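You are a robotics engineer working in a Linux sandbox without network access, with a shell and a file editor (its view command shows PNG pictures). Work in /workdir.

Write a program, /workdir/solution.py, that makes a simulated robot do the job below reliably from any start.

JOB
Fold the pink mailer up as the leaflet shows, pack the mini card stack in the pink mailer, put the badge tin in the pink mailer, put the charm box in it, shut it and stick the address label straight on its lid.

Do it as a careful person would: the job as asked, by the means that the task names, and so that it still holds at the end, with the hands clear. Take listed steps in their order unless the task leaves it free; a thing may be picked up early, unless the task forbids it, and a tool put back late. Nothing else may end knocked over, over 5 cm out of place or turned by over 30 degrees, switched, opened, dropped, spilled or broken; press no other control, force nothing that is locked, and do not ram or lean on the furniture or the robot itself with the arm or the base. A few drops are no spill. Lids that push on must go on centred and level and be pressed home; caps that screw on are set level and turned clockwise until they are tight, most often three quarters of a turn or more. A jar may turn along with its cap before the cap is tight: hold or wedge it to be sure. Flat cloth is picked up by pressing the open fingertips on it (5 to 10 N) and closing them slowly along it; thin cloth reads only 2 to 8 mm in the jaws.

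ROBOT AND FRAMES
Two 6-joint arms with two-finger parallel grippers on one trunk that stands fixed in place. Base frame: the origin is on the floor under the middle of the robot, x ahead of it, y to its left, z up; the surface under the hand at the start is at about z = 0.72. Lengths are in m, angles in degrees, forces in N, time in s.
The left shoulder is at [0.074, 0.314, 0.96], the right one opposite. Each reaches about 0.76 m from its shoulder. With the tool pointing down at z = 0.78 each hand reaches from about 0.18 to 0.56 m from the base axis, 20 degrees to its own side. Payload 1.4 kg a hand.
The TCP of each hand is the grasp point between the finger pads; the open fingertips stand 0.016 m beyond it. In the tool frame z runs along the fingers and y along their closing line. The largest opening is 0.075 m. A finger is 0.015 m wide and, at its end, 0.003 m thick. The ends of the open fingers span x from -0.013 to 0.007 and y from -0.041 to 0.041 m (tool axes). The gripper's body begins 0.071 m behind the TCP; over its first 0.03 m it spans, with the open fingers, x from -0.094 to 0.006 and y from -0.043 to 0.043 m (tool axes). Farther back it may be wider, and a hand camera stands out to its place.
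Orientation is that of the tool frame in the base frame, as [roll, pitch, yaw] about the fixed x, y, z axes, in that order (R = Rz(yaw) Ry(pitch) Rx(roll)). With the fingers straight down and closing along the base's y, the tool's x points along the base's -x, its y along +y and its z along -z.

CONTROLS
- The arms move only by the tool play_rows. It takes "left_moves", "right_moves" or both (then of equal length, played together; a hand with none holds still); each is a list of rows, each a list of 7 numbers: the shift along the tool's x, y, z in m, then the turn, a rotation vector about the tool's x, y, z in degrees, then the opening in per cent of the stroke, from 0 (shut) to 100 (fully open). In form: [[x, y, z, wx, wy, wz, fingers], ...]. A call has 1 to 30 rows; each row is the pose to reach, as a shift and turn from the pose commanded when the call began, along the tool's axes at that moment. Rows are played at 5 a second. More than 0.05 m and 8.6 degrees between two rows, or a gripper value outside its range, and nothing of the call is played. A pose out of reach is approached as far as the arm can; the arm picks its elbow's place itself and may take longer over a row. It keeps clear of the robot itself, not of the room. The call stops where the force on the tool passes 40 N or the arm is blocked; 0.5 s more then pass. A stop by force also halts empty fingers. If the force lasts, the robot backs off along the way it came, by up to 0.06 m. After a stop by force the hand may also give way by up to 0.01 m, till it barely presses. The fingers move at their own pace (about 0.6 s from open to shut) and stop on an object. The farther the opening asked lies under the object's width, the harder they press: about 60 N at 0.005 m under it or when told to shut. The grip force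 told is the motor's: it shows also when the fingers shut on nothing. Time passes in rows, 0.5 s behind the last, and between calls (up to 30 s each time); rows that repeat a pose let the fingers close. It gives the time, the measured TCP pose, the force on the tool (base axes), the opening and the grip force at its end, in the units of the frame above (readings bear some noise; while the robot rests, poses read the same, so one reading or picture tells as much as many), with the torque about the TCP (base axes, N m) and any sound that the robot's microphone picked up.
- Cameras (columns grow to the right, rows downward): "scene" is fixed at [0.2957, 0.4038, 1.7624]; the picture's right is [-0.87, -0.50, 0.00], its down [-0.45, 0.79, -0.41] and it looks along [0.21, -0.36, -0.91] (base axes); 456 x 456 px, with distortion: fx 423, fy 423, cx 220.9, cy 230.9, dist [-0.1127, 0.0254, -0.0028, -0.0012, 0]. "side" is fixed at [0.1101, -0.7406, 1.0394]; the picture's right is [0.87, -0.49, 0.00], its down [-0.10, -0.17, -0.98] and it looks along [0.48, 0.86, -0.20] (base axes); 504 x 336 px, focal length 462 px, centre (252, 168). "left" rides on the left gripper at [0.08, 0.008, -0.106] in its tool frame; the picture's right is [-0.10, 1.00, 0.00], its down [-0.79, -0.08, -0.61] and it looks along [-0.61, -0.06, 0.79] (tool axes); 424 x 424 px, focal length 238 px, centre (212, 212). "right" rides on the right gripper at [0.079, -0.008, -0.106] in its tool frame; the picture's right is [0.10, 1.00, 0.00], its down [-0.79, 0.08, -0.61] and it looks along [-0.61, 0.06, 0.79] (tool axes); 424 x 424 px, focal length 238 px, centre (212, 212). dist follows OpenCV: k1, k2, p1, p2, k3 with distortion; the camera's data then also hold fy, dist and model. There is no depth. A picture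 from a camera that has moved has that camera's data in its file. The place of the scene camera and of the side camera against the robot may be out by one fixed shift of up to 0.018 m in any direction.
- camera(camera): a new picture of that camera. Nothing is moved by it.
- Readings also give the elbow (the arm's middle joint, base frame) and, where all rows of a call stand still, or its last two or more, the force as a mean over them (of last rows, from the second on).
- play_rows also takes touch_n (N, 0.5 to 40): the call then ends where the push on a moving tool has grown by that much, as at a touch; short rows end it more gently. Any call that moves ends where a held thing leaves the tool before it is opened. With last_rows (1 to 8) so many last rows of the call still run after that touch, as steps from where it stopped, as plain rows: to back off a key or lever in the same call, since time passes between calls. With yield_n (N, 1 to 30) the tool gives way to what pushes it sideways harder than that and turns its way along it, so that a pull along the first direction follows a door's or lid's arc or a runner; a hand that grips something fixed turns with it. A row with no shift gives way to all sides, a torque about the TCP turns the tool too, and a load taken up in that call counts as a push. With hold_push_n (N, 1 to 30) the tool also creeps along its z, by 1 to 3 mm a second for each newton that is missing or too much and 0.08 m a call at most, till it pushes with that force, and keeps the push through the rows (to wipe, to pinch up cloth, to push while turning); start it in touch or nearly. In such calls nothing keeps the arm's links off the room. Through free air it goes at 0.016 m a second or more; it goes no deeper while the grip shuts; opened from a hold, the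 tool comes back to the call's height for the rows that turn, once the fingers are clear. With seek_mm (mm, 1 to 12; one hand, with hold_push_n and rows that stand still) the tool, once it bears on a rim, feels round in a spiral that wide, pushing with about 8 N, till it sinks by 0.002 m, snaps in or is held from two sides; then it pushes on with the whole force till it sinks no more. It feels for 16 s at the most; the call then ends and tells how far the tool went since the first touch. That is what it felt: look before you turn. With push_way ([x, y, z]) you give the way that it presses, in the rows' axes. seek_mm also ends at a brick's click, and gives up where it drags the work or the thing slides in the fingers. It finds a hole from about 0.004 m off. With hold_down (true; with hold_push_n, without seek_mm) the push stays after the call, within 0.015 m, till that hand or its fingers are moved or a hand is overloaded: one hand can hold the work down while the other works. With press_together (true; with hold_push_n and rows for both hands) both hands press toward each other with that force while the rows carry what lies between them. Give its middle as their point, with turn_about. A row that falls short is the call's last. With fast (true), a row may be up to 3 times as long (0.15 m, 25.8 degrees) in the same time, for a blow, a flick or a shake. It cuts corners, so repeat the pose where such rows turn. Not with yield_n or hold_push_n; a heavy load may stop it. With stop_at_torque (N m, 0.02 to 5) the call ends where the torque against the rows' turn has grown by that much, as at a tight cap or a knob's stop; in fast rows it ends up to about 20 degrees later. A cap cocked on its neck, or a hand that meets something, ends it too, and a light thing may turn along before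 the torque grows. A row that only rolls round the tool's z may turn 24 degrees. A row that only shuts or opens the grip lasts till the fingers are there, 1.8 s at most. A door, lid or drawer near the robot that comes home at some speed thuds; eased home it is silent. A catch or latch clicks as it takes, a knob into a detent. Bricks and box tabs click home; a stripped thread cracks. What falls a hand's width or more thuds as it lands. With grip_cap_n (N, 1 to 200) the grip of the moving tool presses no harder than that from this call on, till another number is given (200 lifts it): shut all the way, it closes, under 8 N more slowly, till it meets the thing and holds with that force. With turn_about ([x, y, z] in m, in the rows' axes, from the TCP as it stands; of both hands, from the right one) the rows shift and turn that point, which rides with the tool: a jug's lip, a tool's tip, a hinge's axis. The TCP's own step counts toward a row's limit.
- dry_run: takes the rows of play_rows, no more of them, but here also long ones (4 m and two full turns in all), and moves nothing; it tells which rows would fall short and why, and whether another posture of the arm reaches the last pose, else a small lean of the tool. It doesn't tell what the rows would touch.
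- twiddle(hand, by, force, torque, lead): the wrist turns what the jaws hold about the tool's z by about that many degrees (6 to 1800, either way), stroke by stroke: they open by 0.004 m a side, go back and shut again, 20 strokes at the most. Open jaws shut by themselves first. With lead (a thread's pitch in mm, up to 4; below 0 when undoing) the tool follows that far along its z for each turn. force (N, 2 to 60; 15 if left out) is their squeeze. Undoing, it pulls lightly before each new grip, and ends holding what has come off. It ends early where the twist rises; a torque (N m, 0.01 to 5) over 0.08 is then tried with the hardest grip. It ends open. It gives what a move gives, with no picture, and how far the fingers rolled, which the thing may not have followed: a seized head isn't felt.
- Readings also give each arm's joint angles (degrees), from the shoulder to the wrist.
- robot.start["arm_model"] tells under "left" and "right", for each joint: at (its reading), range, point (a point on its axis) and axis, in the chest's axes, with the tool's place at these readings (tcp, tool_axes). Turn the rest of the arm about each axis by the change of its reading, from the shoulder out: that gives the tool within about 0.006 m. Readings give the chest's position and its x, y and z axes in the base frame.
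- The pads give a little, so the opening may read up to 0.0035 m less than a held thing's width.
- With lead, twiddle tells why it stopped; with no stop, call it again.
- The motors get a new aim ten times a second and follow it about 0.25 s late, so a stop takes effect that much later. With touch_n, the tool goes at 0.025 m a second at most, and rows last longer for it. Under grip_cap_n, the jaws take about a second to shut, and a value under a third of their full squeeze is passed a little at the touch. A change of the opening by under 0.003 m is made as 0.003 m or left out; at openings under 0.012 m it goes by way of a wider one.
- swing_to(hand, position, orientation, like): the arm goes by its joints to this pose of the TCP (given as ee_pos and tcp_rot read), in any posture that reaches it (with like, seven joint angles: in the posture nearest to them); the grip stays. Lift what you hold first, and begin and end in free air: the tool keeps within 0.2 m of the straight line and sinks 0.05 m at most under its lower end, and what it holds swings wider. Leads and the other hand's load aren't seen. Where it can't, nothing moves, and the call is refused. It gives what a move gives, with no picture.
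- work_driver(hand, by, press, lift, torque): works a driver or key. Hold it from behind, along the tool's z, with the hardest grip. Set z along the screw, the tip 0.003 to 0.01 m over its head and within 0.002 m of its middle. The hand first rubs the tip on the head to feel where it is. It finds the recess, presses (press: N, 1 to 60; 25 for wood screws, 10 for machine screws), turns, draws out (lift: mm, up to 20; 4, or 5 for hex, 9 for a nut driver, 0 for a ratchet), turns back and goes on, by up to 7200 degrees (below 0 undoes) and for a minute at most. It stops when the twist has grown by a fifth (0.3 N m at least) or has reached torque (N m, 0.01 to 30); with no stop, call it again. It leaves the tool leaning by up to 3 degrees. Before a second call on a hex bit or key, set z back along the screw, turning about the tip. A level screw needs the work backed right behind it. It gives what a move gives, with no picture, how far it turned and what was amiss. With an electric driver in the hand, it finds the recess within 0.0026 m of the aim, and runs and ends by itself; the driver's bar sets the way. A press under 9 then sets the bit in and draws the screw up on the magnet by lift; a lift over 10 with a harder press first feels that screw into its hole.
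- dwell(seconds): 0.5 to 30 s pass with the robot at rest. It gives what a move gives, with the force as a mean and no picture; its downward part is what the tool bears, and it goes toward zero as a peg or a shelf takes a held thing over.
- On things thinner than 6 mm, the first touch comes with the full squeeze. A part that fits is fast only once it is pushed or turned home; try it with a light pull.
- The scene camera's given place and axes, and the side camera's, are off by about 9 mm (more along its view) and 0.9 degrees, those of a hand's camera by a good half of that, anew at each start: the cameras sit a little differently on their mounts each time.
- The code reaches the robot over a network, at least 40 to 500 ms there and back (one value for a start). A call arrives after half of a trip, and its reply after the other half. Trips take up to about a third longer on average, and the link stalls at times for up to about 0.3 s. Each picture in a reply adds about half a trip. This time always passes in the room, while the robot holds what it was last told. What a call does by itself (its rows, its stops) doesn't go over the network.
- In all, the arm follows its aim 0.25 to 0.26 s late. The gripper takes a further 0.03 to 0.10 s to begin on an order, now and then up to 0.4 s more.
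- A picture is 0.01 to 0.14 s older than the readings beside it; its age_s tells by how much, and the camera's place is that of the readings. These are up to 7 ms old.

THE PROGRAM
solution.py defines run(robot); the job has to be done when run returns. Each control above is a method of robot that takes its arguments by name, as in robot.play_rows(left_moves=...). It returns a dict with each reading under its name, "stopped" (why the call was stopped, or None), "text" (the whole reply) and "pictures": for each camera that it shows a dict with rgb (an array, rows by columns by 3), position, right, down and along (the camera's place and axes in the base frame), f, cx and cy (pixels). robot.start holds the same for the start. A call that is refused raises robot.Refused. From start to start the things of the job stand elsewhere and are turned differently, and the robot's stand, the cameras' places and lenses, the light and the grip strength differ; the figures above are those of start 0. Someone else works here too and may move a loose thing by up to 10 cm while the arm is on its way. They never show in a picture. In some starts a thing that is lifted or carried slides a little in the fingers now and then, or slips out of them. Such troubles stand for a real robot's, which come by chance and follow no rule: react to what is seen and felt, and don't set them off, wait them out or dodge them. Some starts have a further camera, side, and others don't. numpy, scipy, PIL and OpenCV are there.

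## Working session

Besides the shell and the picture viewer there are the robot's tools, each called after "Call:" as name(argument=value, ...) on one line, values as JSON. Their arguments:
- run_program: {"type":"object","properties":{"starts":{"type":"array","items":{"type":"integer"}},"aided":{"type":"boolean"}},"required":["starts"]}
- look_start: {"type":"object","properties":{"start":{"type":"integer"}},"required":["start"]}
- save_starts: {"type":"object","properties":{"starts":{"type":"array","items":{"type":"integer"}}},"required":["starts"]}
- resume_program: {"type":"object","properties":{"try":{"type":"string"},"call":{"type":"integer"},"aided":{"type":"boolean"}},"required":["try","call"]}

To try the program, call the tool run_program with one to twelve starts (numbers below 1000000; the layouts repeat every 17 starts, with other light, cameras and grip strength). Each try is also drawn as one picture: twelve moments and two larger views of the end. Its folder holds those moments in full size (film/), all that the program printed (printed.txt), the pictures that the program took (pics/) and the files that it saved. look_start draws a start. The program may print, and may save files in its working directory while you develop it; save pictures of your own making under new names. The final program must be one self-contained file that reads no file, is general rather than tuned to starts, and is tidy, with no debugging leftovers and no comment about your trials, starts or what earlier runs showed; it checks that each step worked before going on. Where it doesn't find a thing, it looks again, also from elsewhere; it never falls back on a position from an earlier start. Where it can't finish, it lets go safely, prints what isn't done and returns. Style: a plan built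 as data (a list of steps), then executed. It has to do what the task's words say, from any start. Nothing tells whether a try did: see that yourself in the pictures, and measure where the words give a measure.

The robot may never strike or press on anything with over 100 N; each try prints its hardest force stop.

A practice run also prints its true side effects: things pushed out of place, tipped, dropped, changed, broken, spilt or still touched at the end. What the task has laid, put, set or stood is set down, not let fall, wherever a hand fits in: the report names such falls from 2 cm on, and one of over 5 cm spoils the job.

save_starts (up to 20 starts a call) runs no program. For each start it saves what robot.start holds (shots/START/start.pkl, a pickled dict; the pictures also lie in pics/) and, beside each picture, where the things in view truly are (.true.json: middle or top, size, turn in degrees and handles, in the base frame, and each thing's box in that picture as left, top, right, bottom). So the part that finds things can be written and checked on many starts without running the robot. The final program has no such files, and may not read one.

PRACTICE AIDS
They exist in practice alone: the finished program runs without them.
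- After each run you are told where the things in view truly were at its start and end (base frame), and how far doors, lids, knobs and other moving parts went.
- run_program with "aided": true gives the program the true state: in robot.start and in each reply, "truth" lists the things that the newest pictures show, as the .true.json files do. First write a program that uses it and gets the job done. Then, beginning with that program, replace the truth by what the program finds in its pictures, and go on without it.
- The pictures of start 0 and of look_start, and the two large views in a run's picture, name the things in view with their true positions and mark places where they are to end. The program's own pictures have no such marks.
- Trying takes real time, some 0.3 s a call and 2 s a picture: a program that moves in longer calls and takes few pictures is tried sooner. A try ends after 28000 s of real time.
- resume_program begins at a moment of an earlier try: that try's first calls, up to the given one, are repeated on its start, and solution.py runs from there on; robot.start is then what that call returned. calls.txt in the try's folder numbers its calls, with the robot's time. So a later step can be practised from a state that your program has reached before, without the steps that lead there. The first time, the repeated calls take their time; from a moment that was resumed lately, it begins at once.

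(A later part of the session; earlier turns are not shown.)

```bash
cd /workdir && cat src/c_cell.py
```

```text
# ---------------------------------------------------------------- moving

Stage = namedtuple("Stage", "poses opening mailer touches cost force other", defaults=((), 0.0, FREE, None))
ALONE = ()
ATTITUDES = np.concatenate([attitude(*grid(range(0, 360, 20), np.arange(count) * 360 / count, [lean]))
                            for lean, count in ((0, 1), (12, 6), (24, 12), (36, 16), (48, 18), (60, 22), (70, 24), (80, 24))])
UP = vec(0, 0, 1)
PARK = {s: shift(270, s * 520, 950) @ attitude(s * 20) for s in SIDE}


def pick(stage, index):
    """A stage reduced to some of its variants."""
    return stage._replace(**{field: np.asarray(getattr(stage, field))[index] for field, depth in (("poses", 2), ("cost", 0), ("force", 1))
                             if np.ndim(getattr(stage, field)) > depth})


def picks(stages, indices):
    return [pick(stage, index) for stage, index in zip(stages, indices)]


def placed(attitudes, point, tool_point=FINGERTIP):
    """Tool poses with these attitudes that put a point of the tool at a point of the room."""
    poses = np.array(attitudes)
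    poses[..., :3, 3] = point - poses[..., :3, :3] @ tool_point
    return poses


def apart(points, centres, radii):
    """How far each point lies from the nearest of some balls."""
    squares = (points ** 2).sum(-1)[..., None] + (centres ** 2).sum(-1) - 2 * points @ centres.T
    return (np.sqrt(np.abs(squares)) - radii).min(-1)


class Cell:
    """The robot and what is known of the things round it."""

    def __init__(self, robot):
        self.robot = robot
        self.arms = {side: Arm(side, robot.start) for side in SIDE}
        self.mailer = None
        self.blocks = {}        # what the arms keep clear of
        self.places = {}        # where the other things were last seen
        self.casts = {}         # each camera's colour cast
        self.scene_error = np.zeros(6)
        self.sounds = []
        self.effort = 0.0       # what speaks against the move that was planned last
        self.caution = 0.0      # added to the distance that the arms keep from the robot itself

    def call(self, control, **arguments):
        reply = getattr(self.robot, control)(**arguments)
        if "time_s" in reply:
            for arm in self.arms.values():
                arm.read(reply)
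        self.sounds += [reply["sound"]] if reply.get("sound") else []
        return reply

    def wait(self, seconds):
        self.call("dwell", seconds=seconds)

    def anchor(self, side):
        """Make the commanded pose the one where the hand is, after a call that did not run to its end."""
        arm = self.arms[side]
        arm.command, arm.aim, arm.force, arm.drift = arm.reading, arm.joints, FREE, np.zeros(6)
        try:
            self.call("swing_to", hand=arm.name, position=(arm.command[:3, 3] / 1000).tolist(),
                      orientation=Rotation.from_matrix(arm.command[:3, :3]).as_euler("xyz", degrees=True).tolist())
        except self.robot.Refused:
            pass

    def play(self, tracks, **options):
        """Play, for one hand or both, lists of (joint angles, opening, force)."""
        count = max(map(len, tracks.values()))
        limit = vec(49, 8.4) * (3 if options.get("fast") else 1)
        last = {side: self.arms[side].command for side in tracks}
        rows = []
        for i in range(count):
            steps, grips = {}, {}
            for side, track in tracks.items():
                joints, grips[side], force = track[min(i, len(track) - 1)]
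                steps[side] = six_of(inv(last[side]) @ self.arms[side].compensated(joints, force))
            parts = int(max(np.linalg.norm(s.reshape(2, 3), axis=1) @ np.diag(1 / limit) @ e for s in steps.values() for e in np.eye(2))) + 1
            rows += [{side: (last[side] @ pose_of(steps[side] * (k + 1) / parts), grips[side]) for side in tracks} for k in range(parts)]
            last = {side: pose for side, (pose, _) in rows[-1].items()}
        for chunk in (rows[i:i + 30] for i in range(0, len(rows), 30)):
            moves = {}
            for side in tracks:
                arm = self.arms[side]
                moves[arm.name + "_moves"] = [[*(six_of(inv(arm.command) @ row[side][0]) / (1000, 1000, 1000, 1, 1, 1)).tolist(),
                                               float(row[side][1] * 100 / OPEN)] for row in chunk]
            reply = self.call("play_rows", **moves, **options)
            for side, (pose, grip) in chunk[-1].items():
                self.arms[side].command, self.arms[side].grip = pose, grip
            if reply["stopped"] or any("out of reach" in key for key in reply):
                for side in tracks:
                    self.anchor(side)
                if reply["stopped"]:
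                    raise Trouble(f"a move ended early ({reply['stopped']})")
                self.caution = min(self.caution + 10, 30)
                raise OutOfReach("a move fell short")

    def track(self, side, ways, pace, after=()):
        """Rows along straight lines through the ways, `pace` millimetres apart at most, from here or after other rows."""
        arm = self.arms[side]
        joints, grip, force = after[-1] if after else (arm.aim, arm.grip, arm.force)
        pose, rows = arm.true_links(joints)[-1], []
        for way in ways:
            goal = pose if way.pose is None else way.pose
            step = six_of(shift(*-FINGERTIP) @ inv(pose) @ goal @ shift(*FINGERTIP))
            push = way.force - force
            count = int(max(np.linalg.norm(step[:3]) / pace, np.linalg.norm(step[3:]) / min(0.9 * pace, 24), np.linalg.norm(push[:3]) / 5) + 0.999) or 1
            new_grip = grip if way.grip is None else way.grip
            for share in np.arange(1, count + 1) / count:
                joints, room = arm.solve(pose @ about(FINGERTIP, pose_of(step * share)))
                if room < -3:
                    raise Trouble(f"the {arm.name} hand cannot reach along its way")
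                rows.append((joints, new_grip if new_grip < grip else grip + (new_grip - grip) * share, force + push * share))
            pose, grip, force = goal, new_grip, force + push
        return rows

    def move(self, side, *ways, pace=10, rest=0, **options):
        rows = self.track(side, ways, pace)
        self.play({side: rows + rows[-1:] * rest}, **options)

    def margins(self, side, joints, stage, at_least=-np.inf):
        """By how much the arm keeps the distance that it should from each thing, for one posture or several."""
        arm, other = self.arms[side], self.arms[-side]
        centres, radii = arm.balls(arm.true_links(joints), stage.opening)
        aimed = arm.balls(arm.links(arm.strained(joints, stage.force)), stage.opening)[0]
        gaps = {"table": (centres[..., 2] - TABLE, np.clip(0.2 * (BEHIND_TIP - 30), -6, 12)),
                "beam": (np.minimum(BEAM.distance(centres), BEAM.distance(aimed) - self.caution), 16)}
        gaps.update({name: (block.distance(centres), np.clip(BEHIND_TIP / 2, 8, 22))
                     for name, block in self.blocks.items() if name not in stage.touches})
        if stage.other is not ALONE:
            theirs, opening, force = stage.other or (other.aim, other.grip, other.force)
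            gaps["other arm"] = (np.minimum(apart(centres, *other.balls(other.true_links(theirs), opening)),
                                            apart(aimed, *other.balls(other.links(other.strained(theirs, force)), opening))
                                            - self.caution), np.where(BEHIND_TIP < 200, 16, 26))
        if stage.mailer is not None:
            fingers = BEHIND_TIP < 75
            gap = np.empty(centres.shape[:-1])
            gap[..., fingers] = stage.mailer.distance(centres[..., fingers, :], stage.touches)
            gap[..., ~fingers] = stage.mailer.distance(centres[..., ~fingers, :])
            gaps["mailer"] = (gap + 7 * np.minimum(gap - radii, 0), np.clip(0.25 * (BEHIND_TIP - 14), -3, 14))
        return {name: (gap - radii - np.maximum(wanted, at_least)).min(-1) for name, (gap, wanted) in gaps.items()}

    def rate(self, side, stage):
        """Joint angles of a stage's poses, and what speaks against each of them (infinite where it is impossible)."""
        joints, room = self.arms[side].solve(stage.poses)
        cost = np.where(room > 1, stage.cost + np.maximum(9 - room, 0) ** 2 / 10, np.inf)
        if np.isfinite(cost).any():
            among = np.isfinite(cost)
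            short = np.maximum(-np.array(list(self.margins(side, joints[among], pick(stage, among)).values())), 0)
            cost[among] += np.where(short.max(0) < 12, (short ** 2).sum(0) / 4, np.inf)
        return joints, cost

    def rate_alike(self, side, stages):
        """Like `rate` for the last of some stages, but with the worst cost of the same variant in any of them."""
        solved = [self.arms[side].solve(stage.poses) for stage in stages]
        total = np.where(np.min([room for _, room in solved], axis=0) > 1, 0, np.inf)
        for (before, _), (after, _) in zip(solved, solved[1:]):
            total[np.abs(after - before).max(1) > 100] = np.inf
        for stage in stages:
            among = np.flatnonzero(np.isfinite(total))
            if len(among):
                total[among] = np.maximum(total[among], self.rate(side, pick(stage, among))[1])
        return solved[-1][0], total

    def choose(self, side, stages):
        """Of several variants of a move, each given as one pose in every stage, the one that keeps clearest."""
        return picks(stages, self.thread(side, stages, len(stages) - 1))

    def thread(self, side, stages, alike=0):
        """Which pose to take from each stage, so that the arm keeps clear and moves least on the way through them.

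        The first `alike` stages take the same variant as the one that follows them.
        """
        layers, total, before = [], np.zeros(1), None
        for stage in stages[alike:]:
            joints, cost = self.rate_alike(side, stages[:alike + 1]) if before is None else self.rate(side, stage)
            among = np.flatnonzero(np.isfinite(cost))
            if not len(among):
                raise Trouble(f"no clear way for the {SIDE[side]} hand")
            joints = joints[among]
            step = np.zeros((len(among), 1))
            if before is not None:
                step = ((joints ** 2).sum(1)[:, None] + (before ** 2).sum(1) - 2 * joints @ before.T) / 250
            sums = np.where(step < 25, step + step ** 2 / 20, np.inf) + total
            layers.append((among, sums.argmin(1)))
            total, before = sums.min(1) + cost[among], joints
            if not np.isfinite(total).any():
                raise Trouble(f"no smooth way for the {SIDE[side]} hand")
        index, chosen, self.effort = total.argmin(), [], total.min()
        for among, previous in layers[::-1]:
            chosen.insert(0, among[index])
            index = previous[index]
        return chosen[:1] * alike + chosen

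    def follow(self, side, stages, **options):
        self.move(side, *[Way(stage.poses, stage.opening, stage.force) for stage in stages], **options)

    def route(self, side, goal, opening):
        """Corners of a path, straight in the joints, that keeps clear of everything."""
        arm = self.arms[side]
        start = arm.aim

        def margins(joints):
            return np.min(list(self.margins(side, joints, Stage(None, opening, self.mailer), 14).values()), axis=0)

        def advance(a, b):
            """The share of the way from a to b that is clear; less room will do near the path's two ends."""
            shares = np.linspace(0, 1, int(np.abs(b - a).max() / 2.5) + 2)
            path = a + np.outer(shares, b - a)
            need = np.min([np.full(len(path), 4.0)] + [m - 2 + 0.4 * np.abs(path - end).max(1) for end, m in ends], axis=0)
            blocked = np.flatnonzero(margins(path) < need)
            return shares[max(blocked[0] - 2, 0)] if len(blocked) else 1.0

        def grow(tree, toward, most):
            branch = min(tree, key=lambda nodes: np.linalg.norm(nodes[-1] - toward))
            step = toward - branch[-1]
            step *= min(1, most / (np.linalg.norm(step) + 1e-6))
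            share = advance(branch[-1], branch[-1] + step)
            if share:
                tree.append(branch + [branch[-1] + share * step])
            return share

        ends = list(zip((start, goal), margins(np.array([start, goal]))))
        trees, random = ([[start]], [[goal]]), np.random.default_rng(0)
        anchors = np.array([start, goal, (start + goal) / 2, arm.solve(PARK[side])[0]])
        joined = grow(trees[0], goal, np.inf) == 1
        for i in range(1500):
            if joined:
                break
            sample = anchors[random.integers(4)] + random.normal(size=6) * random.uniform(5, 35) + vec(0, -12, 0, 0, 0, 0)
            if grow(trees[i % 2], np.clip(sample, JOINT_RANGE[0] + (5, 5, 10, 5, 15, 5), JOINT_RANGE[1] - (5, 5, 5, 5, 15, 5)), 40):
                joined = grow(trees[1 - i % 2], trees[i % 2][-1][-1], np.inf) == 1
        if not joined:
            raise Trouble(f"no free path for the {arm.name} hand")
        nodes = trees[0][-1] + trees[1][-1][-2::-1]
        corners = [nodes.pop(0)]
        while nodes:
            skipped = next((i for i in range(len(nodes) - 1, 0, -1) if advance(corners[-1], nodes[i]) == 1), 0)
            corners.append(nodes[skipped])
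            nodes = nodes[skipped + 1:]
        return corners

    def travel(self, side, pose, grip=None, pace=12, tries=3):
        """Go through free air to a pose."""
        arm = self.arms[side]
        grip = arm.grip if grip is None else grip
        corners = self.route(side, arm.solve(pose)[0], max(grip, arm.grip))
        rows = []
        for a, b in zip(corners, corners[1:]):
            count = int(np.linalg.norm((b - a) * (1.5, 1.5, 1.5, 1, 1, 0.8)) / pace) + 2
            shares = np.arange(1, count + 1) / count
            rows += [(a + (b - a) * share, grip, FREE) for share in 0.5 * shares + 0.25 * (1 - cos(180 * shares))]
        try:
            self.play({side: rows}, fast=True)
        except OutOfReach:
            if tries == 1:
                raise
            self.travel(side, pose, grip, pace, tries - 1)

    def park(self, side):
        if np.abs(self.arms[side].target - PARK[side]).max() > 5:
            self.travel(side, PARK[side])
```

```bash
cd /workdir && cat src/d_see.py src/e_things.py
```

```text
# ---------------------------------------------------------------- seeing the mailer

COLOURS = {"pink": (190, 146, 158), "wood": (175, 155, 122), "white": (205, 205, 205), "paper": (160, 156, 150),
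           "slate": (62, 66, 75), "blue": (55, 79, 110), "yellow": (195, 172, 68), "purple": (102, 70, 142),
           "teal": (50, 115, 118), "black": (32, 32, 33), "floor": (75, 58, 38), "red": (150, 85, 85)}


class Picture:
    """A picture, its camera's pose, and how pink each of its pixels is."""

    def __init__(self, data):
        self.rgb = np.asarray(data["rgb"], np.float32)
        self.focal, self.centre = vec(data["f"], data.get("fy", data["f"])), vec(data["cx"], data["cy"]) - 0.5
        self.distortion = np.zeros(5) if data.get("dist") is None else data["dist"]
        self.pose = self.given = camera_pose(data)
        red, green, blue = np.moveaxis(cv2.GaussianBlur(self.rgb, (0, 0), 0.6), -1, 0)
        magenta = np.sqrt(red * blue) - green
        clear = (magenta > 0.12 * green + 3) & (red > blue) & (red > 70)
        self.pink = magenta / (np.median(magenta[clear]) if clear.sum() > 200 else 35)
        self.cast = np.median(self.rgb[clear], axis=0) / COLOURS["pink"] if clear.sum() > 200 else np.ones(3)
        dark = (red < 0.42 * np.percentile(red, 85)) & (self.pink < 0.4)
        self.hidden = cv2.dilate(cv2.morphologyEx(dark.astype(np.uint8), cv2.MORPH_OPEN, np.ones((6, 6))), np.ones((7, 7)))
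        self.covered = np.pad(np.zeros(np.subtract(red.shape, 4), np.uint8), 2, constant_values=1)
        self.hidden |= self.covered

    @property
    def eye(self):
        return self.pose[:3, 3]

    def project(self, points):
        local = (points - self.eye) @ self.pose[:3, :3]
        x, y = np.moveaxis(np.clip(local[..., :2] / np.maximum(local[..., 2:], 1), -1.3, 1.3), -1, 0)
        k1, k2, p1, p2, k3 = self.distortion
        r = x * x + y * y
        radial = 1 + r * (k1 + r * (k2 + r * k3))
        return np.stack([x * radial + 2 * p1 * x * y + p2 * (r + 2 * x * x),
                         y * radial + 2 * p2 * x * y + p1 * (r + 2 * y * y)], -1) * self.focal + self.centre

    def at(self, image, pixels, order=1):
        return map_coordinates(image, np.moveaxis(pixels[..., ::-1], -1, 0), order=order, mode="nearest")

    def hide(self, centres, radii):
        """Mark the pixels that these balls cover."""
        depths = (centres - self.eye) @ self.pose[:3, 2]
        for pixel, radius, depth in zip(self.project(centres), radii, depths):
            if depth > 1.5 * radius + 20:
                cv2.circle(self.covered, tuple(int(round(p)) for p in pixel), int(self.focal[0] * (radius + 2) / depth + 1), 1, -1)
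        self.hidden |= self.covered


def card_model():
    """Points along all panels' outlines with their outward directions, and the planes that bound each panel."""
    owners, points, outward, planes = [], [], [], np.tile(vec(0, 0, 0, -1), (len(PANELS), 10, 1))
    for index, panel in enumerate(PANELS.values()):
        planes[index, :2] = (0, 0, 1, -CARD / 2), (0, 0, -1, -CARD / 2)
        for k, (a, b) in enumerate(zip(panel.outline, np.roll(panel.outline, -1, 0))):
            normal = np.r_[unit(b - a)[::-1] * (1, -1), 0]
            planes[index, 2 + k] = np.r_[normal, -normal[:2] @ a]
            count = int(np.linalg.norm(b - a) / 5)
            for share in (np.arange(count) + 0.5) / max(count, 1):
                owners.append(index), points.append(np.r_[a + (b - a) * share, 0]), outward.append(normal)
    return np.array(owners), np.array(points), np.array(outward), planes


OWNERS, OUTLINE, OUTWARD, PLANES = card_model()


def carried_by(hinge):
    """The panels that turn with a hinge."""
    names = [hinge]
    for name, panel in PANELS.items():
        names += [name] * (panel.parent in names)
    return names


CARRIED = {hinge: np.isin(list(PANELS), carried_by(hinge)) for hinge in PANELS}
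Edges = namedtuple("Edges", "owners points outward pixels normals slopes")


def first_hits(frames, eye, points):
    """For the lines of sight through points: the panel met first (-1 for none), and whether on one of its faces."""
    planes = (PLANES @ inv(frames)).reshape(-1, 4).astype(np.float32)
    rates = ((points - eye).astype(np.float32) @ planes[:, :3].T).reshape(-1, *PLANES.shape[:2])
    rates[np.abs(rates) < 1e-6] = 1e-6
    crossings = -(planes @ np.r_[eye, 1].astype(np.float32)).reshape(PLANES.shape[:2]) / rates
    entries, exits = np.where(rates < 0, crossings, 0), np.where(rates > 0, crossings, np.inf).min(-1)
    depths = entries.max(-1)
    depths[depths >= exits] = np.inf
    panels, rays = depths.argmin(1), np.arange(len(points))
    met = np.isfinite(depths[rays, panels])
    return np.where(met, panels, -1), met & (entries[rays, panels].argmax(-1) < 2)


def visible_edges(picture, mailer, among=slice(None)):
    """The points at which a pink face should border on something else in a picture."""
    frames = np.array(list(mailer.frames().values()))
    owners, own = OWNERS[among], frames[OWNERS[among]]
    points = own[:, :3, 3] + np.einsum("nij,nj->ni", own[:, :3, :3], OUTLINE[among])
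    outward = np.einsum("nij,nj->ni", own[:, :3, :3], OUTWARD[among])
    points += own[:, :3, 2] * CARD / 2 * np.sign(((picture.eye - points) * own[:, :3, 2]).sum(1))[:, None]
    pixels = picture.project(points)
    rates = np.stack([picture.project(points + step) - pixels for step in np.eye(3)], -1)
    along = np.einsum("nij,nj->ni", rates, np.cross(own[:, :3, 2], outward))
    normals = unit(along[:, ::-1] * (1, -1) + 1e-9)
    slopes = np.einsum("ni,nij->nj", normals, rates)
    scale = (slopes * outward).sum(1, keepdims=True)
    edges = Edges(owners, points, outward, pixels, normals * np.sign(scale), slopes * np.sign(scale))
    keep = np.flatnonzero((picture.at(picture.hidden, pixels, 0) == 0) & (np.abs(scale[:, 0]) > 0.15) & (np.linalg.norm(along, axis=1) > 0.15))
    step = outward[keep] / np.abs(scale[keep])
    keep = keep[(seen := ~first_hits(frames, picture.eye, points[keep] + 2.4 * step)[1])]
    inside, face = first_hits(frames, picture.eye, points[keep] - 2 * step[seen])
    return Edges(*[field[keep[face & (inside == owners[keep])]] for field in edges])


def edge_offsets(picture, edges, reach):
    """How far outward of each expected edge the pink ends in the picture, and how clearly."""
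    steps = np.arange(-reach - 2, reach + 2.1, 0.5)
    pixels = edges.pixels[:, None] + steps[:, None] * edges.normals[:, None]
    pink = picture.at(picture.pink, pixels)
    capped = np.clip(pink, 0, 0.8) / 0.8
    clearness = (capped[:, :-8] + capped[:, 1:-7] + capped[:, 2:-6]) / 3 - np.minimum(capped[:, 6:-2], capped[:, 8:])
    fall = pink[:, 2:-6] - pink[:, 6:-2]
    rating = np.clip(clearness, 0, 1) * np.clip(fall, 0, 1.5) * np.exp(-(steps[4:-4] / reach) ** 2) * (picture.at(picture.hidden, pixels[:, 4:-4], 0) == 0)
    rows, best = np.arange(len(pink)), np.clip(rating.argmax(1), 1, len(steps) - 10)
    before, peak, after = (fall[rows, best + k] for k in (-1, 0, 1))
    offsets = steps[4 + best] + np.clip(0.25 * (after - before) / np.maximum(2 * peak - before - after, 1e-3), -0.75, 0.75)
    return offsets, np.clip(clearness[rows, best], 0, 1) * (rating[rows, best] > 0.03)


def agreement(picture, mailer, among=slice(None), reach=2.5):
    """For each edge point that should be in view, how well the picture bears it out (0 to 1)."""
    offsets, clearness = edge_offsets(picture, visible_edges(picture, mailer, among), reach)
    return np.clip(clearness / 0.6, 0, 1) / (1 + (offsets / (0.7 * reach)) ** 4)


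def scan(picture, pose, ranges, steps, radius, template):
    """The pose, within ranges of x, y and heading, at which a template's points meet the highest values.

    For each step's size the template gives images, points in the thing's frame, and their weights.
    """
    scale = picture.focal[0] / np.linalg.norm(picture.eye - pose[:3, 3])
    for step in steps:
        sizes = vec(step, step, np.degrees(step / radius))
        x, y, heading = grid(*[np.arange(-n, n + 1) * size for n, size in zip(np.ceil(ranges / sizes), sizes)])
        poses, ratings = pose @ shift(x, y) @ turn(2, heading), 0
        for image, points, weights in template(step):
            blurred = cv2.GaussianBlur(image, (0, 0), max(0.5 * step * scale, 0.6))
            ratings += np.concatenate([picture.at(blurred, picture.project(apply(part, points)), int(step * scale < 1.5)) @ weights
                                       for part in np.array_split(poses, len(poses) // 2000 + 1)])
        pose, ranges = poses[ratings.argmax()], 1.4 * sizes * (np.asarray(ranges) > 0)
    return pose


def search(picture, mailer, distance, angle):
    """The mailer moved over the table, by up to this distance and angle, to where its outline suits the picture best."""
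    pink = np.where(picture.hidden, 0.5, np.clip(picture.pink * 2 - 0.5, 0, 1)).astype(np.float32)
    frames = np.array(list(mailer.frames().values()))
    points = frames[OWNERS, :3, 3] + np.einsum("nij,nj->ni", frames[OWNERS, :3, :3], OUTLINE)
    outward = np.einsum("nij,nj->ni", frames[OWNERS, :3, :3], OUTWARD)
    rim = np.flatnonzero(first_hits(frames, picture.eye, points + 10 * outward)[0] < 0)
    rim = rim[::len(rim) // 120 + 1]
    pairs = apply(inv(mailer.pose), np.concatenate([points[rim] - 9 * outward[rim], points[rim] + 9 * outward[rim]]))
    return mailer.folded({}, scan(picture, mailer.pose, (distance, distance, angle), (14, 6, 2.5), 170,
                                  lambda step: [(pink, pairs, np.repeat([1, -1], len(rim)))]))


def fit(picture, mailer, spread, hinges, reaches=(10, 7, 5, 4, 3, 3), start=None):
    """The mailer adjusted to a picture's edges, and the information that these hold on its pose and the named hinges.

    `spread` tells how unsure its pose is (shifts and turns in its own frame), `hinges` how unsure each angle.
    """
    weights, state = np.r_[spread, list(hinges.values())] ** -2.0, start or mailer
    for reach in reaches:
        edges, frames = visible_edges(picture, state), state.frames()
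        offsets, clearness = edge_offsets(picture, edges, reach)
        turning = [np.radians(np.cross(edges.points - frame[:3, 3], edges.slopes) @ frame[:3, :3])
                   for frame in [state.pose] + [frames[name] for name in hinges]]
        rates = np.column_stack([edges.slopes @ state.pose[:3, :3], turning[0]]
                                + [-rate[:, 1] * CARRIED[name][edges.owners] for name, rate in zip(hinges, turning[1:])])
        known = np.r_[six_of(inv(mailer.pose) @ state.pose), [state.angles[name] - mailer.angles[name] for name in hinges]]
        change = np.zeros(len(weights))
        for tolerance in np.linspace(reach, max(reach / 4, 0.8), 5):
            trust = 0.4 * clearness ** 2 / (1 + ((offsets - rates @ change) / tolerance) ** 2) ** 2
            information = rates.T @ (trust[:, None] * rates)
            change = np.linalg.solve(information + np.diag(weights), rates.T @ (trust * offsets) - weights * known)
        state = state.folded({name: state.angles[name] + step for name, step in zip(hinges, change[6:])}, state.pose @ pose_of(change[:6]))
    return state, information


# ---------------------------------------------------------------- calibrating

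ARM_SPREAD = np.repeat(vec(2, 2, 10, 1, 6, 0.6), 3)
SCENE_SPREAD = np.repeat(vec(14, 1.0), 3)
HAND_JITTER = np.repeat(vec(0.7, 0.2), 3)
SEEN_FINGERTIPS = vec((4.7, -39.2, 14.8), (4.7, 39.2, 14.8))
LINE_OF_SIGHT = unit(vec(-0.3, 0, 1))
Sighting = namedtuple("Sighting", "side picture joints mailer weight")


def photograph(cell, side=None):
    """A picture of one hand's camera or of the scene camera, with the camera's calibrated pose and the arms marked."""
    name = SIDE.get(side, "scene")
    for _ in range(4 if side else 0):
        before = cell.arms[side].reading
        cell.wait(0.5)
        if np.abs(cell.arms[side].reading - before).max() < 1:
            break
    picture = Picture(cell.call("camera", camera=name)["pictures"][name])
    picture.cast = cell.casts.setdefault(name, picture.cast)
    picture.pose = cell.arms[side].pose @ cell.arms[side].true_lens() if side else picture.given @ pose_of(cell.scene_error)
    for other in set(SIDE) - {side}:
        arm = cell.arms[other]
        links = arm.true_links(arm.joints)
        picture.hide(*arm.balls(links, arm.width))
        for a, b in zip(links[1:3], links[2:4]):
            picture.hide(np.linspace(a[:3, 3], b[:3, 3], 10), np.full(10, 35))
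    return picture


def viewing(cell, side, point, distances, attitudes, cost=0.0):
    """The best of the poses in which a hand's camera sees a point from one of these distances, clear of the fingers."""
    lens = cell.arms[side].lens[:3, 3]
    poses = np.concatenate([placed(attitudes, point, lens + distance * LINE_OF_SIGHT) for distance in distances])
    cost = (cost + np.zeros((len(distances), len(attitudes))) + np.arange(len(distances))[:, None]).ravel()
    return cell.choose(side, [Stage(poses, OPEN, cell.mailer, (), cost), Stage(shift(z=-35) @ poses, OPEN, cell.mailer)])[0].poses


def fingertip_pixels(pictures, arm):
    """Where the open fingers end in a hand's pictures; they are what stays dark in all of them."""
    light = np.percentile([picture.rgb.max(2) for picture in pictures], 75, axis=0).astype(np.float32)
    found = []
    for u, v in pictures[0].project(apply(pictures[0].pose @ inv(arm.lens), SEEN_FINGERTIPS)).astype(int) - 45:
        window = cv2.resize(light[v:v + 100, u:u + 90], None, fx=4, fy=4)
        labels = cv2.connectedComponents((window < (np.percentile(window, 2) + np.median(window[:200])) / 2).astype(np.uint8))[1]
        rows, columns = np.nonzero(labels == np.bincount(labels[-1], minlength=2)[1:].argmax() + 1)
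        if not len(rows) or rows.min() == 0:
            raise Trouble(f"the {arm.name} hand's fingertips are not seen")
        found.append((u + (columns[rows < rows.min() + 5].mean() + 0.5) / 4 - 0.5, v + rows.min() / 4 - 0.5))
    return np.array(found)


def sight(cell, side):
    """How the flat mailer lies before a camera, and how much that finding counts; None if it is not made out."""
    picture = photograph(cell, side)
    mailer, information = fit(picture, cell.mailer, (40, 40, 20, 4, 4, 8), {}, (16, 12, 9, 6, 4, 3, 2, 2), search(picture, cell.mailer, 42, 9))
    borne_out = agreement(picture, mailer)
    if borne_out.sum() < 35 or borne_out.mean() < 0.7:
        return None
    doubt = inv(information + 1e-4 * np.eye(6))
    if side:
        tool = inv(mailer.pose) @ cell.arms[side].pose
        lever = np.transpose([six_of(tool @ pose_of(step) @ inv(tool)) for step in np.diag(HAND_JITTER)])
        doubt += lever @ lever.T
    return Sighting(side, picture, side and cell.arms[side].joints, inv(picture.pose) @ mailer.pose, inv(np.linalg.cholesky(doubt)))


def explain(cell, sightings, fingertips):
    """Adjust the arms, the cameras and the mailer's place to all sightings; tells how badly each is then met."""
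    def misfits(values):
        cell.arms[LEFT].errors, cell.arms[RIGHT].errors, cell.scene_error, place = np.split(values, (18, 36, 42))
        cell.mailer = Mailer(flat_pose(*place))
        cameras = {None: iter([s.picture.given @ pose_of(cell.scene_error) for s in sightings if not s.side])}
        for side in {s.side for s in sightings} - {None}:
            arm = cell.arms[side]
            cameras[side] = iter(arm.true_links(np.array([s.joints for s in sightings if s.side == side]))[-1] @ arm.true_lens())
        parts = [s.weight @ six_of(inv(next(cameras[s.side]) @ s.mailer) @ cell.mailer.pose) for s in sightings]
        for side, (picture, pixels) in fingertips.items():
            seen = picture.project(apply(picture.pose @ inv(cell.arms[side].true_lens()), SEEN_FINGERTIPS))
            parts.append((seen - pixels).ravel() / 0.5)
        return np.concatenate(parts + [values[:42] / np.r_[ARM_SPREAD, ARM_SPREAD, SCENE_SPREAD]])

    start = np.r_[cell.arms[LEFT].errors, cell.arms[RIGHT].errors, cell.scene_error, cell.mailer.pose[:2, 3], heading_of(cell.mailer.pose)]
    best = least_squares(misfits, start, loss="soft_l1", f_scale=2.5, x_scale="jac", max_nfev=8).x
    return np.linalg.norm(misfits(best)[:6 * len(sightings)].reshape(-1, 6), axis=1)


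def varied_views(cell, side, count):
    """Poses for looking at the flat mailer whose joint angles differ as much as they can."""
    attitudes = ATTITUDES[-ATTITUDES[:, 2, 2] > cos(50)]
    lens = cell.arms[side].lens[:3, 3]
    poses = np.concatenate([placed(attitudes, apply(cell.mailer.pose, vec(x, side * y, 0)), lens + 250 * LINE_OF_SIGHT)
                            for x, y in ((-40, 0), (0, 90), (60, 0), (110, 40))])
    joints, cost = cell.rate(side, Stage(poses, OPEN, cell.mailer))
    good = np.flatnonzero(cost + cell.rate(side, Stage(shift(z=-45) @ poses, OPEN, cell.mailer))[1] < 1)
    if len(good) < count:
        raise Trouble(f"the {SIDE[side]} hand cannot get a view of the mailer")
    chosen = [good[np.linalg.norm(joints[good] - np.median(joints[good], axis=0), axis=1).argmin()]]
    while len(chosen) < count:
        chosen.append(good[np.linalg.norm((joints[good, None] - joints[chosen]) * (1, 1, 1, 1, 1, 0.6), axis=2).min(1).argmax()])
    return poses[chosen[:1] + sorted(chosen[1:], key=lambda i: joints[i, 5])]


def calibrate(cell):
    """Find the flat mailer and, by looking at it from many sides, the errors of the arms and of the cameras."""
    for side in SIDE:
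        cell.park(side)
    cell.mailer = search(photograph(cell), Mailer(flat_pose(360, -90, 0)), 240, 54)
    sightings, fingertips = [sight(cell, None)], {}
    if sightings[0] is None:
        raise Trouble("the flat mailer is not seen")
    for side in SIDE:
        for pose in varied_views(cell, side, 7):
            cell.travel(side, pose, OPEN)
            sightings += filter(None, [sight(cell, side)])
            misfits = explain(cell, sightings, fingertips)
        pictures = [s.picture for s in sightings if s.side == side]
        if len(pictures) < 5:
            raise Trouble(f"the {SIDE[side]} camera has too few good views of the mailer")
        fingertips[side] = pictures[0], fingertip_pixels(pictures, cell.arms[side])
        cell.park(side)
    misfits = explain(cell, sightings + list(filter(None, [sight(cell, None)])), fingertips)
    say("   misfits", misfits)
    if np.sort(misfits)[-2] > 6 or misfits[[0, -1]].max() > 6:
        raise Trouble("the pictures of the mailer do not agree")


# ---------------------------------------------------------------- following the mailer

def swept(picture, mailer, paths):
    """Of several ways in which the mailer may be folded, the one that the picture bears out best."""
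    return mailer.folded(max(paths, key=lambda angles: (agreement(picture, mailer.folded(angles), reach=3) - 0.4).sum()))


def span(hinge, low, high):
    """Angles of a hinge between two bounds, in steps that suit the length of what it carries."""
    step = 2 if hinge in ("back wall", "lid") or "outer" in hinge else 3.5
    return [{hinge: angle} for angle in np.arange(low, high + 1, step)]


def follow_mailer(picture, mailer, choices, moved, height):
    """The mailer as a picture shows it, how well it does, and how unsure the pose and the angles then are."""
    hinges = {name: 0.7 + angle / 25 for name, angle in list(mailer.angles.items())[1:] if angle > 2}
    hinges.update({name: 12 for paths in choices for name in paths[0]})
    spread = np.r_[moved, moved, height, height / 3, height / 3, moved / 2]
    state = search(picture, mailer, moved, moved / 3) if moved > 10 else mailer
    state = fit(picture, state, spread, hinges, (10, 7, 5))[0]
    for paths in choices:
        state = swept(picture, state, paths + [{}])
    guess = mailer.folded({name: state.angles[name] for paths in choices for name in paths[0]})
    state, information = fit(picture, guess, spread, hinges, (5, 4, 3, 3), state)
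    doubts = np.sqrt(np.diag(inv(information + np.diag(np.r_[spread, list(hinges.values())] ** -2.0))))
    return state, agreement(picture, state), dict(zip(hinges, doubts[6:]), pose=np.linalg.norm(doubts[[0, 1, 5]]))


def look(cell, side=None, choices=(), moved=14.0):
    """Bring the model of the mailer up to date with a new picture; tells how unsure its pose and angles remain.

    `choices` are lists of ways in which parts of it may be folded. If it is not where it was, it is looked for.
    """
    picture = photograph(cell, side)
    for reach in (moved, 130):
        guess = cell.mailer if reach == moved else search(photograph(cell), cell.mailer, reach, 36)
        state, borne_out, doubts = follow_mailer(picture, guess, choices, max(moved, 14 * (reach != moved)), 3.0 if side else 0.7)
        cell.looked(picture, state, borne_out, doubts)
        if borne_out.sum() > 25 and borne_out.mean() > 0.6:
            cell.mailer = state
            return doubts
    raise Trouble("the mailer is not made out")
# ---------------------------------------------------------------- seeing the other things

Face = namedtuple("Face", "colours points outward sides", defaults=((1, -1),))
Thing = namedtuple("Thing", "faces size centre ranges")


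def rim(corners, height, closed=True):
    """Points along an outline that runs anticlockwise, and their outward directions."""
    corners = np.array(corners, float)
    lines = list(zip(corners, np.roll(corners, -1, 0)))[:len(corners) - 1 + closed]
    gap = sum(np.linalg.norm(b - a) for a, b in lines) / 36
    spots = [(*(a + (b - a) * (k + 0.5) / n), height, *(unit(b - a)[::-1] * (1, -1)), 0)
             for a, b in lines for n in [max(round(np.linalg.norm(b - a) / gap), 1)] for k in range(n)]
    return np.split(np.array(spots), 2, axis=1)


def oblong(length, width, x=0.0):
    return [(x + a * length / 2, b * width / 2) for a, b in ((-1, -1), (1, -1), (1, 1), (-1, 1))]


def disc(diameter):
    return [(cos(angle) * diameter / 2, sin(angle) * diameter / 2) for angle in range(0, 360, 15)]


MAT_TOP, FEEDER_TOP, ITEM_HEIGHT = 6.0, 75.0, 16.0
LABEL_LENGTH, LABEL_WIDTH = 78.0, 54.0
ANYWHERE = (330, 650, 90)
THINGS = {
    "mat": Thing([Face(("blue",), *rim(oblong(280, 180), MAT_TOP))], (280, 180, MAT_TOP), 0, ANYWHERE),
    "address label": Thing([Face(("white", "paper"), *rim(oblong(LABEL_LENGTH, LABEL_WIDTH), FEEDER_TOP)),
                            Face(("slate",), *rim([(-8, -59), (104, -59), (104, 59), (-8, 59)], FEEDER_TOP, False), (1, 0))],
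                           (144, 118, FEEDER_TOP), 32, ANYWHERE),
    "leaflet": Thing([Face(("paper", "white", "red"), *rim([(50, 210), (0, 210), (0, -210), (50, -210)], 4, False), (1, 0)),
                      Face(("wood",), *rim([(0, 210), (0, -210)], 4, False), (-1, 1))], (160, 420, 300), 80, (220, 400, 25)),
    "table's edge": Thing([Face(("wood", "pink", "blue"), *rim([(0, 300), (0, -300)], 0, False))], (0, 0, 0), 0, (330, 0, 15)),
    "mini card stack": Thing([Face(("white", "paper", "teal"), *rim(oblong(85, 54), MAT_TOP + 11))],
                             (85, 54, MAT_TOP + ITEM_HEIGHT), 0, (220, 220, 90)),
    "badge tin": Thing([Face(("yellow",), *rim(disc(42), MAT_TOP + ITEM_HEIGHT))], (52, 52, MAT_TOP + ITEM_HEIGHT), 0, (220, 220, 0)),
    "charm box": Thing([Face(("purple",), *rim(oblong(62, 42), MAT_TOP + 9))], (62, 42, MAT_TOP + ITEM_HEIGHT), 0, (220, 220, 90))}
ITEMS = ("mini card stack", "badge tin", "charm box")


def likeness(picture, colours):
    """How surely each pixel has one of these colours rather than another one that there is to see."""
    apart = np.log(cv2.GaussianBlur(picture.rgb, (0, 0), 0.5) / picture.cast + 8)[..., None, :] - np.log(np.add(list(COLOURS.values()), 8))
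    light = apart.mean(-1)
    squares = ((apart - light[..., None]) ** 2).sum(-1) / 0.12 ** 2 + (light / 0.35) ** 2
    odds = np.exp(squares.min(-1, keepdims=True) - squares)
    return np.where(picture.covered, 0.3, odds @ np.isin(list(COLOURS), colours) / odds.sum(-1)).astype(np.float32)


def locate(picture, name, near, ranges):
    """Where a picture shows a thing, within ranges of x, y and heading from a pose; None if it is not made out there."""
    thing = THINGS[name]
    images = [likeness(picture, face.colours) for face in thing.faces]
    radius = max(np.linalg.norm(thing.faces[0].points[:, :2], axis=1))
    pixel = np.linalg.norm(picture.eye - near[:3, 3]) / picture.focal[0]
    steps = np.geomspace(min(radius / 4, 16), pixel / 5, 5)

    def template(step):
        depth = np.clip(step, 1.6 * pixel, None) + 1.5
        return [(image, np.concatenate([face.points - depth * face.outward, face.points + depth * face.outward]),
                 np.repeat(face.sides, len(face.points)) / len(face.points)) for image, face in zip(images, thing.faces)]

    pose = scan(picture, near, ranges, steps, radius, template)
    picture.rating = min(picture.at(image, picture.project(apply(pose, points))) @ weights for image, points, weights in template(pixel))
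    return pose if picture.rating > 0.4 else None


def note_place(cell, name, pose):
    thing = THINGS[name]
    cell.places[name] = pose
    if thing.size[2]:
        cell.blocks[name] = Block(pose @ shift(thing.centre, 0, thing.size[2] / 2), thing.size)


def survey(cell, picture, names):
    """Find things in a picture of the whole table; tells which of them it does not show."""
    missing = []
    for name in names:
        near = cell.places.get("mat") if name in ITEMS else None
        ranges = THINGS[name].ranges if near is not None or name not in ITEMS else (*ANYWHERE[:2], THINGS[name].ranges[2])
        pose = locate(picture, name, flat_pose({"leaflet": 740, "table's edge": 150}.get(name, 450), 0, 0) if near is None else near, ranges)
        if pose is None:
            missing.append(name)
        else:
            note_place(cell, name, pose)
    return missing
```

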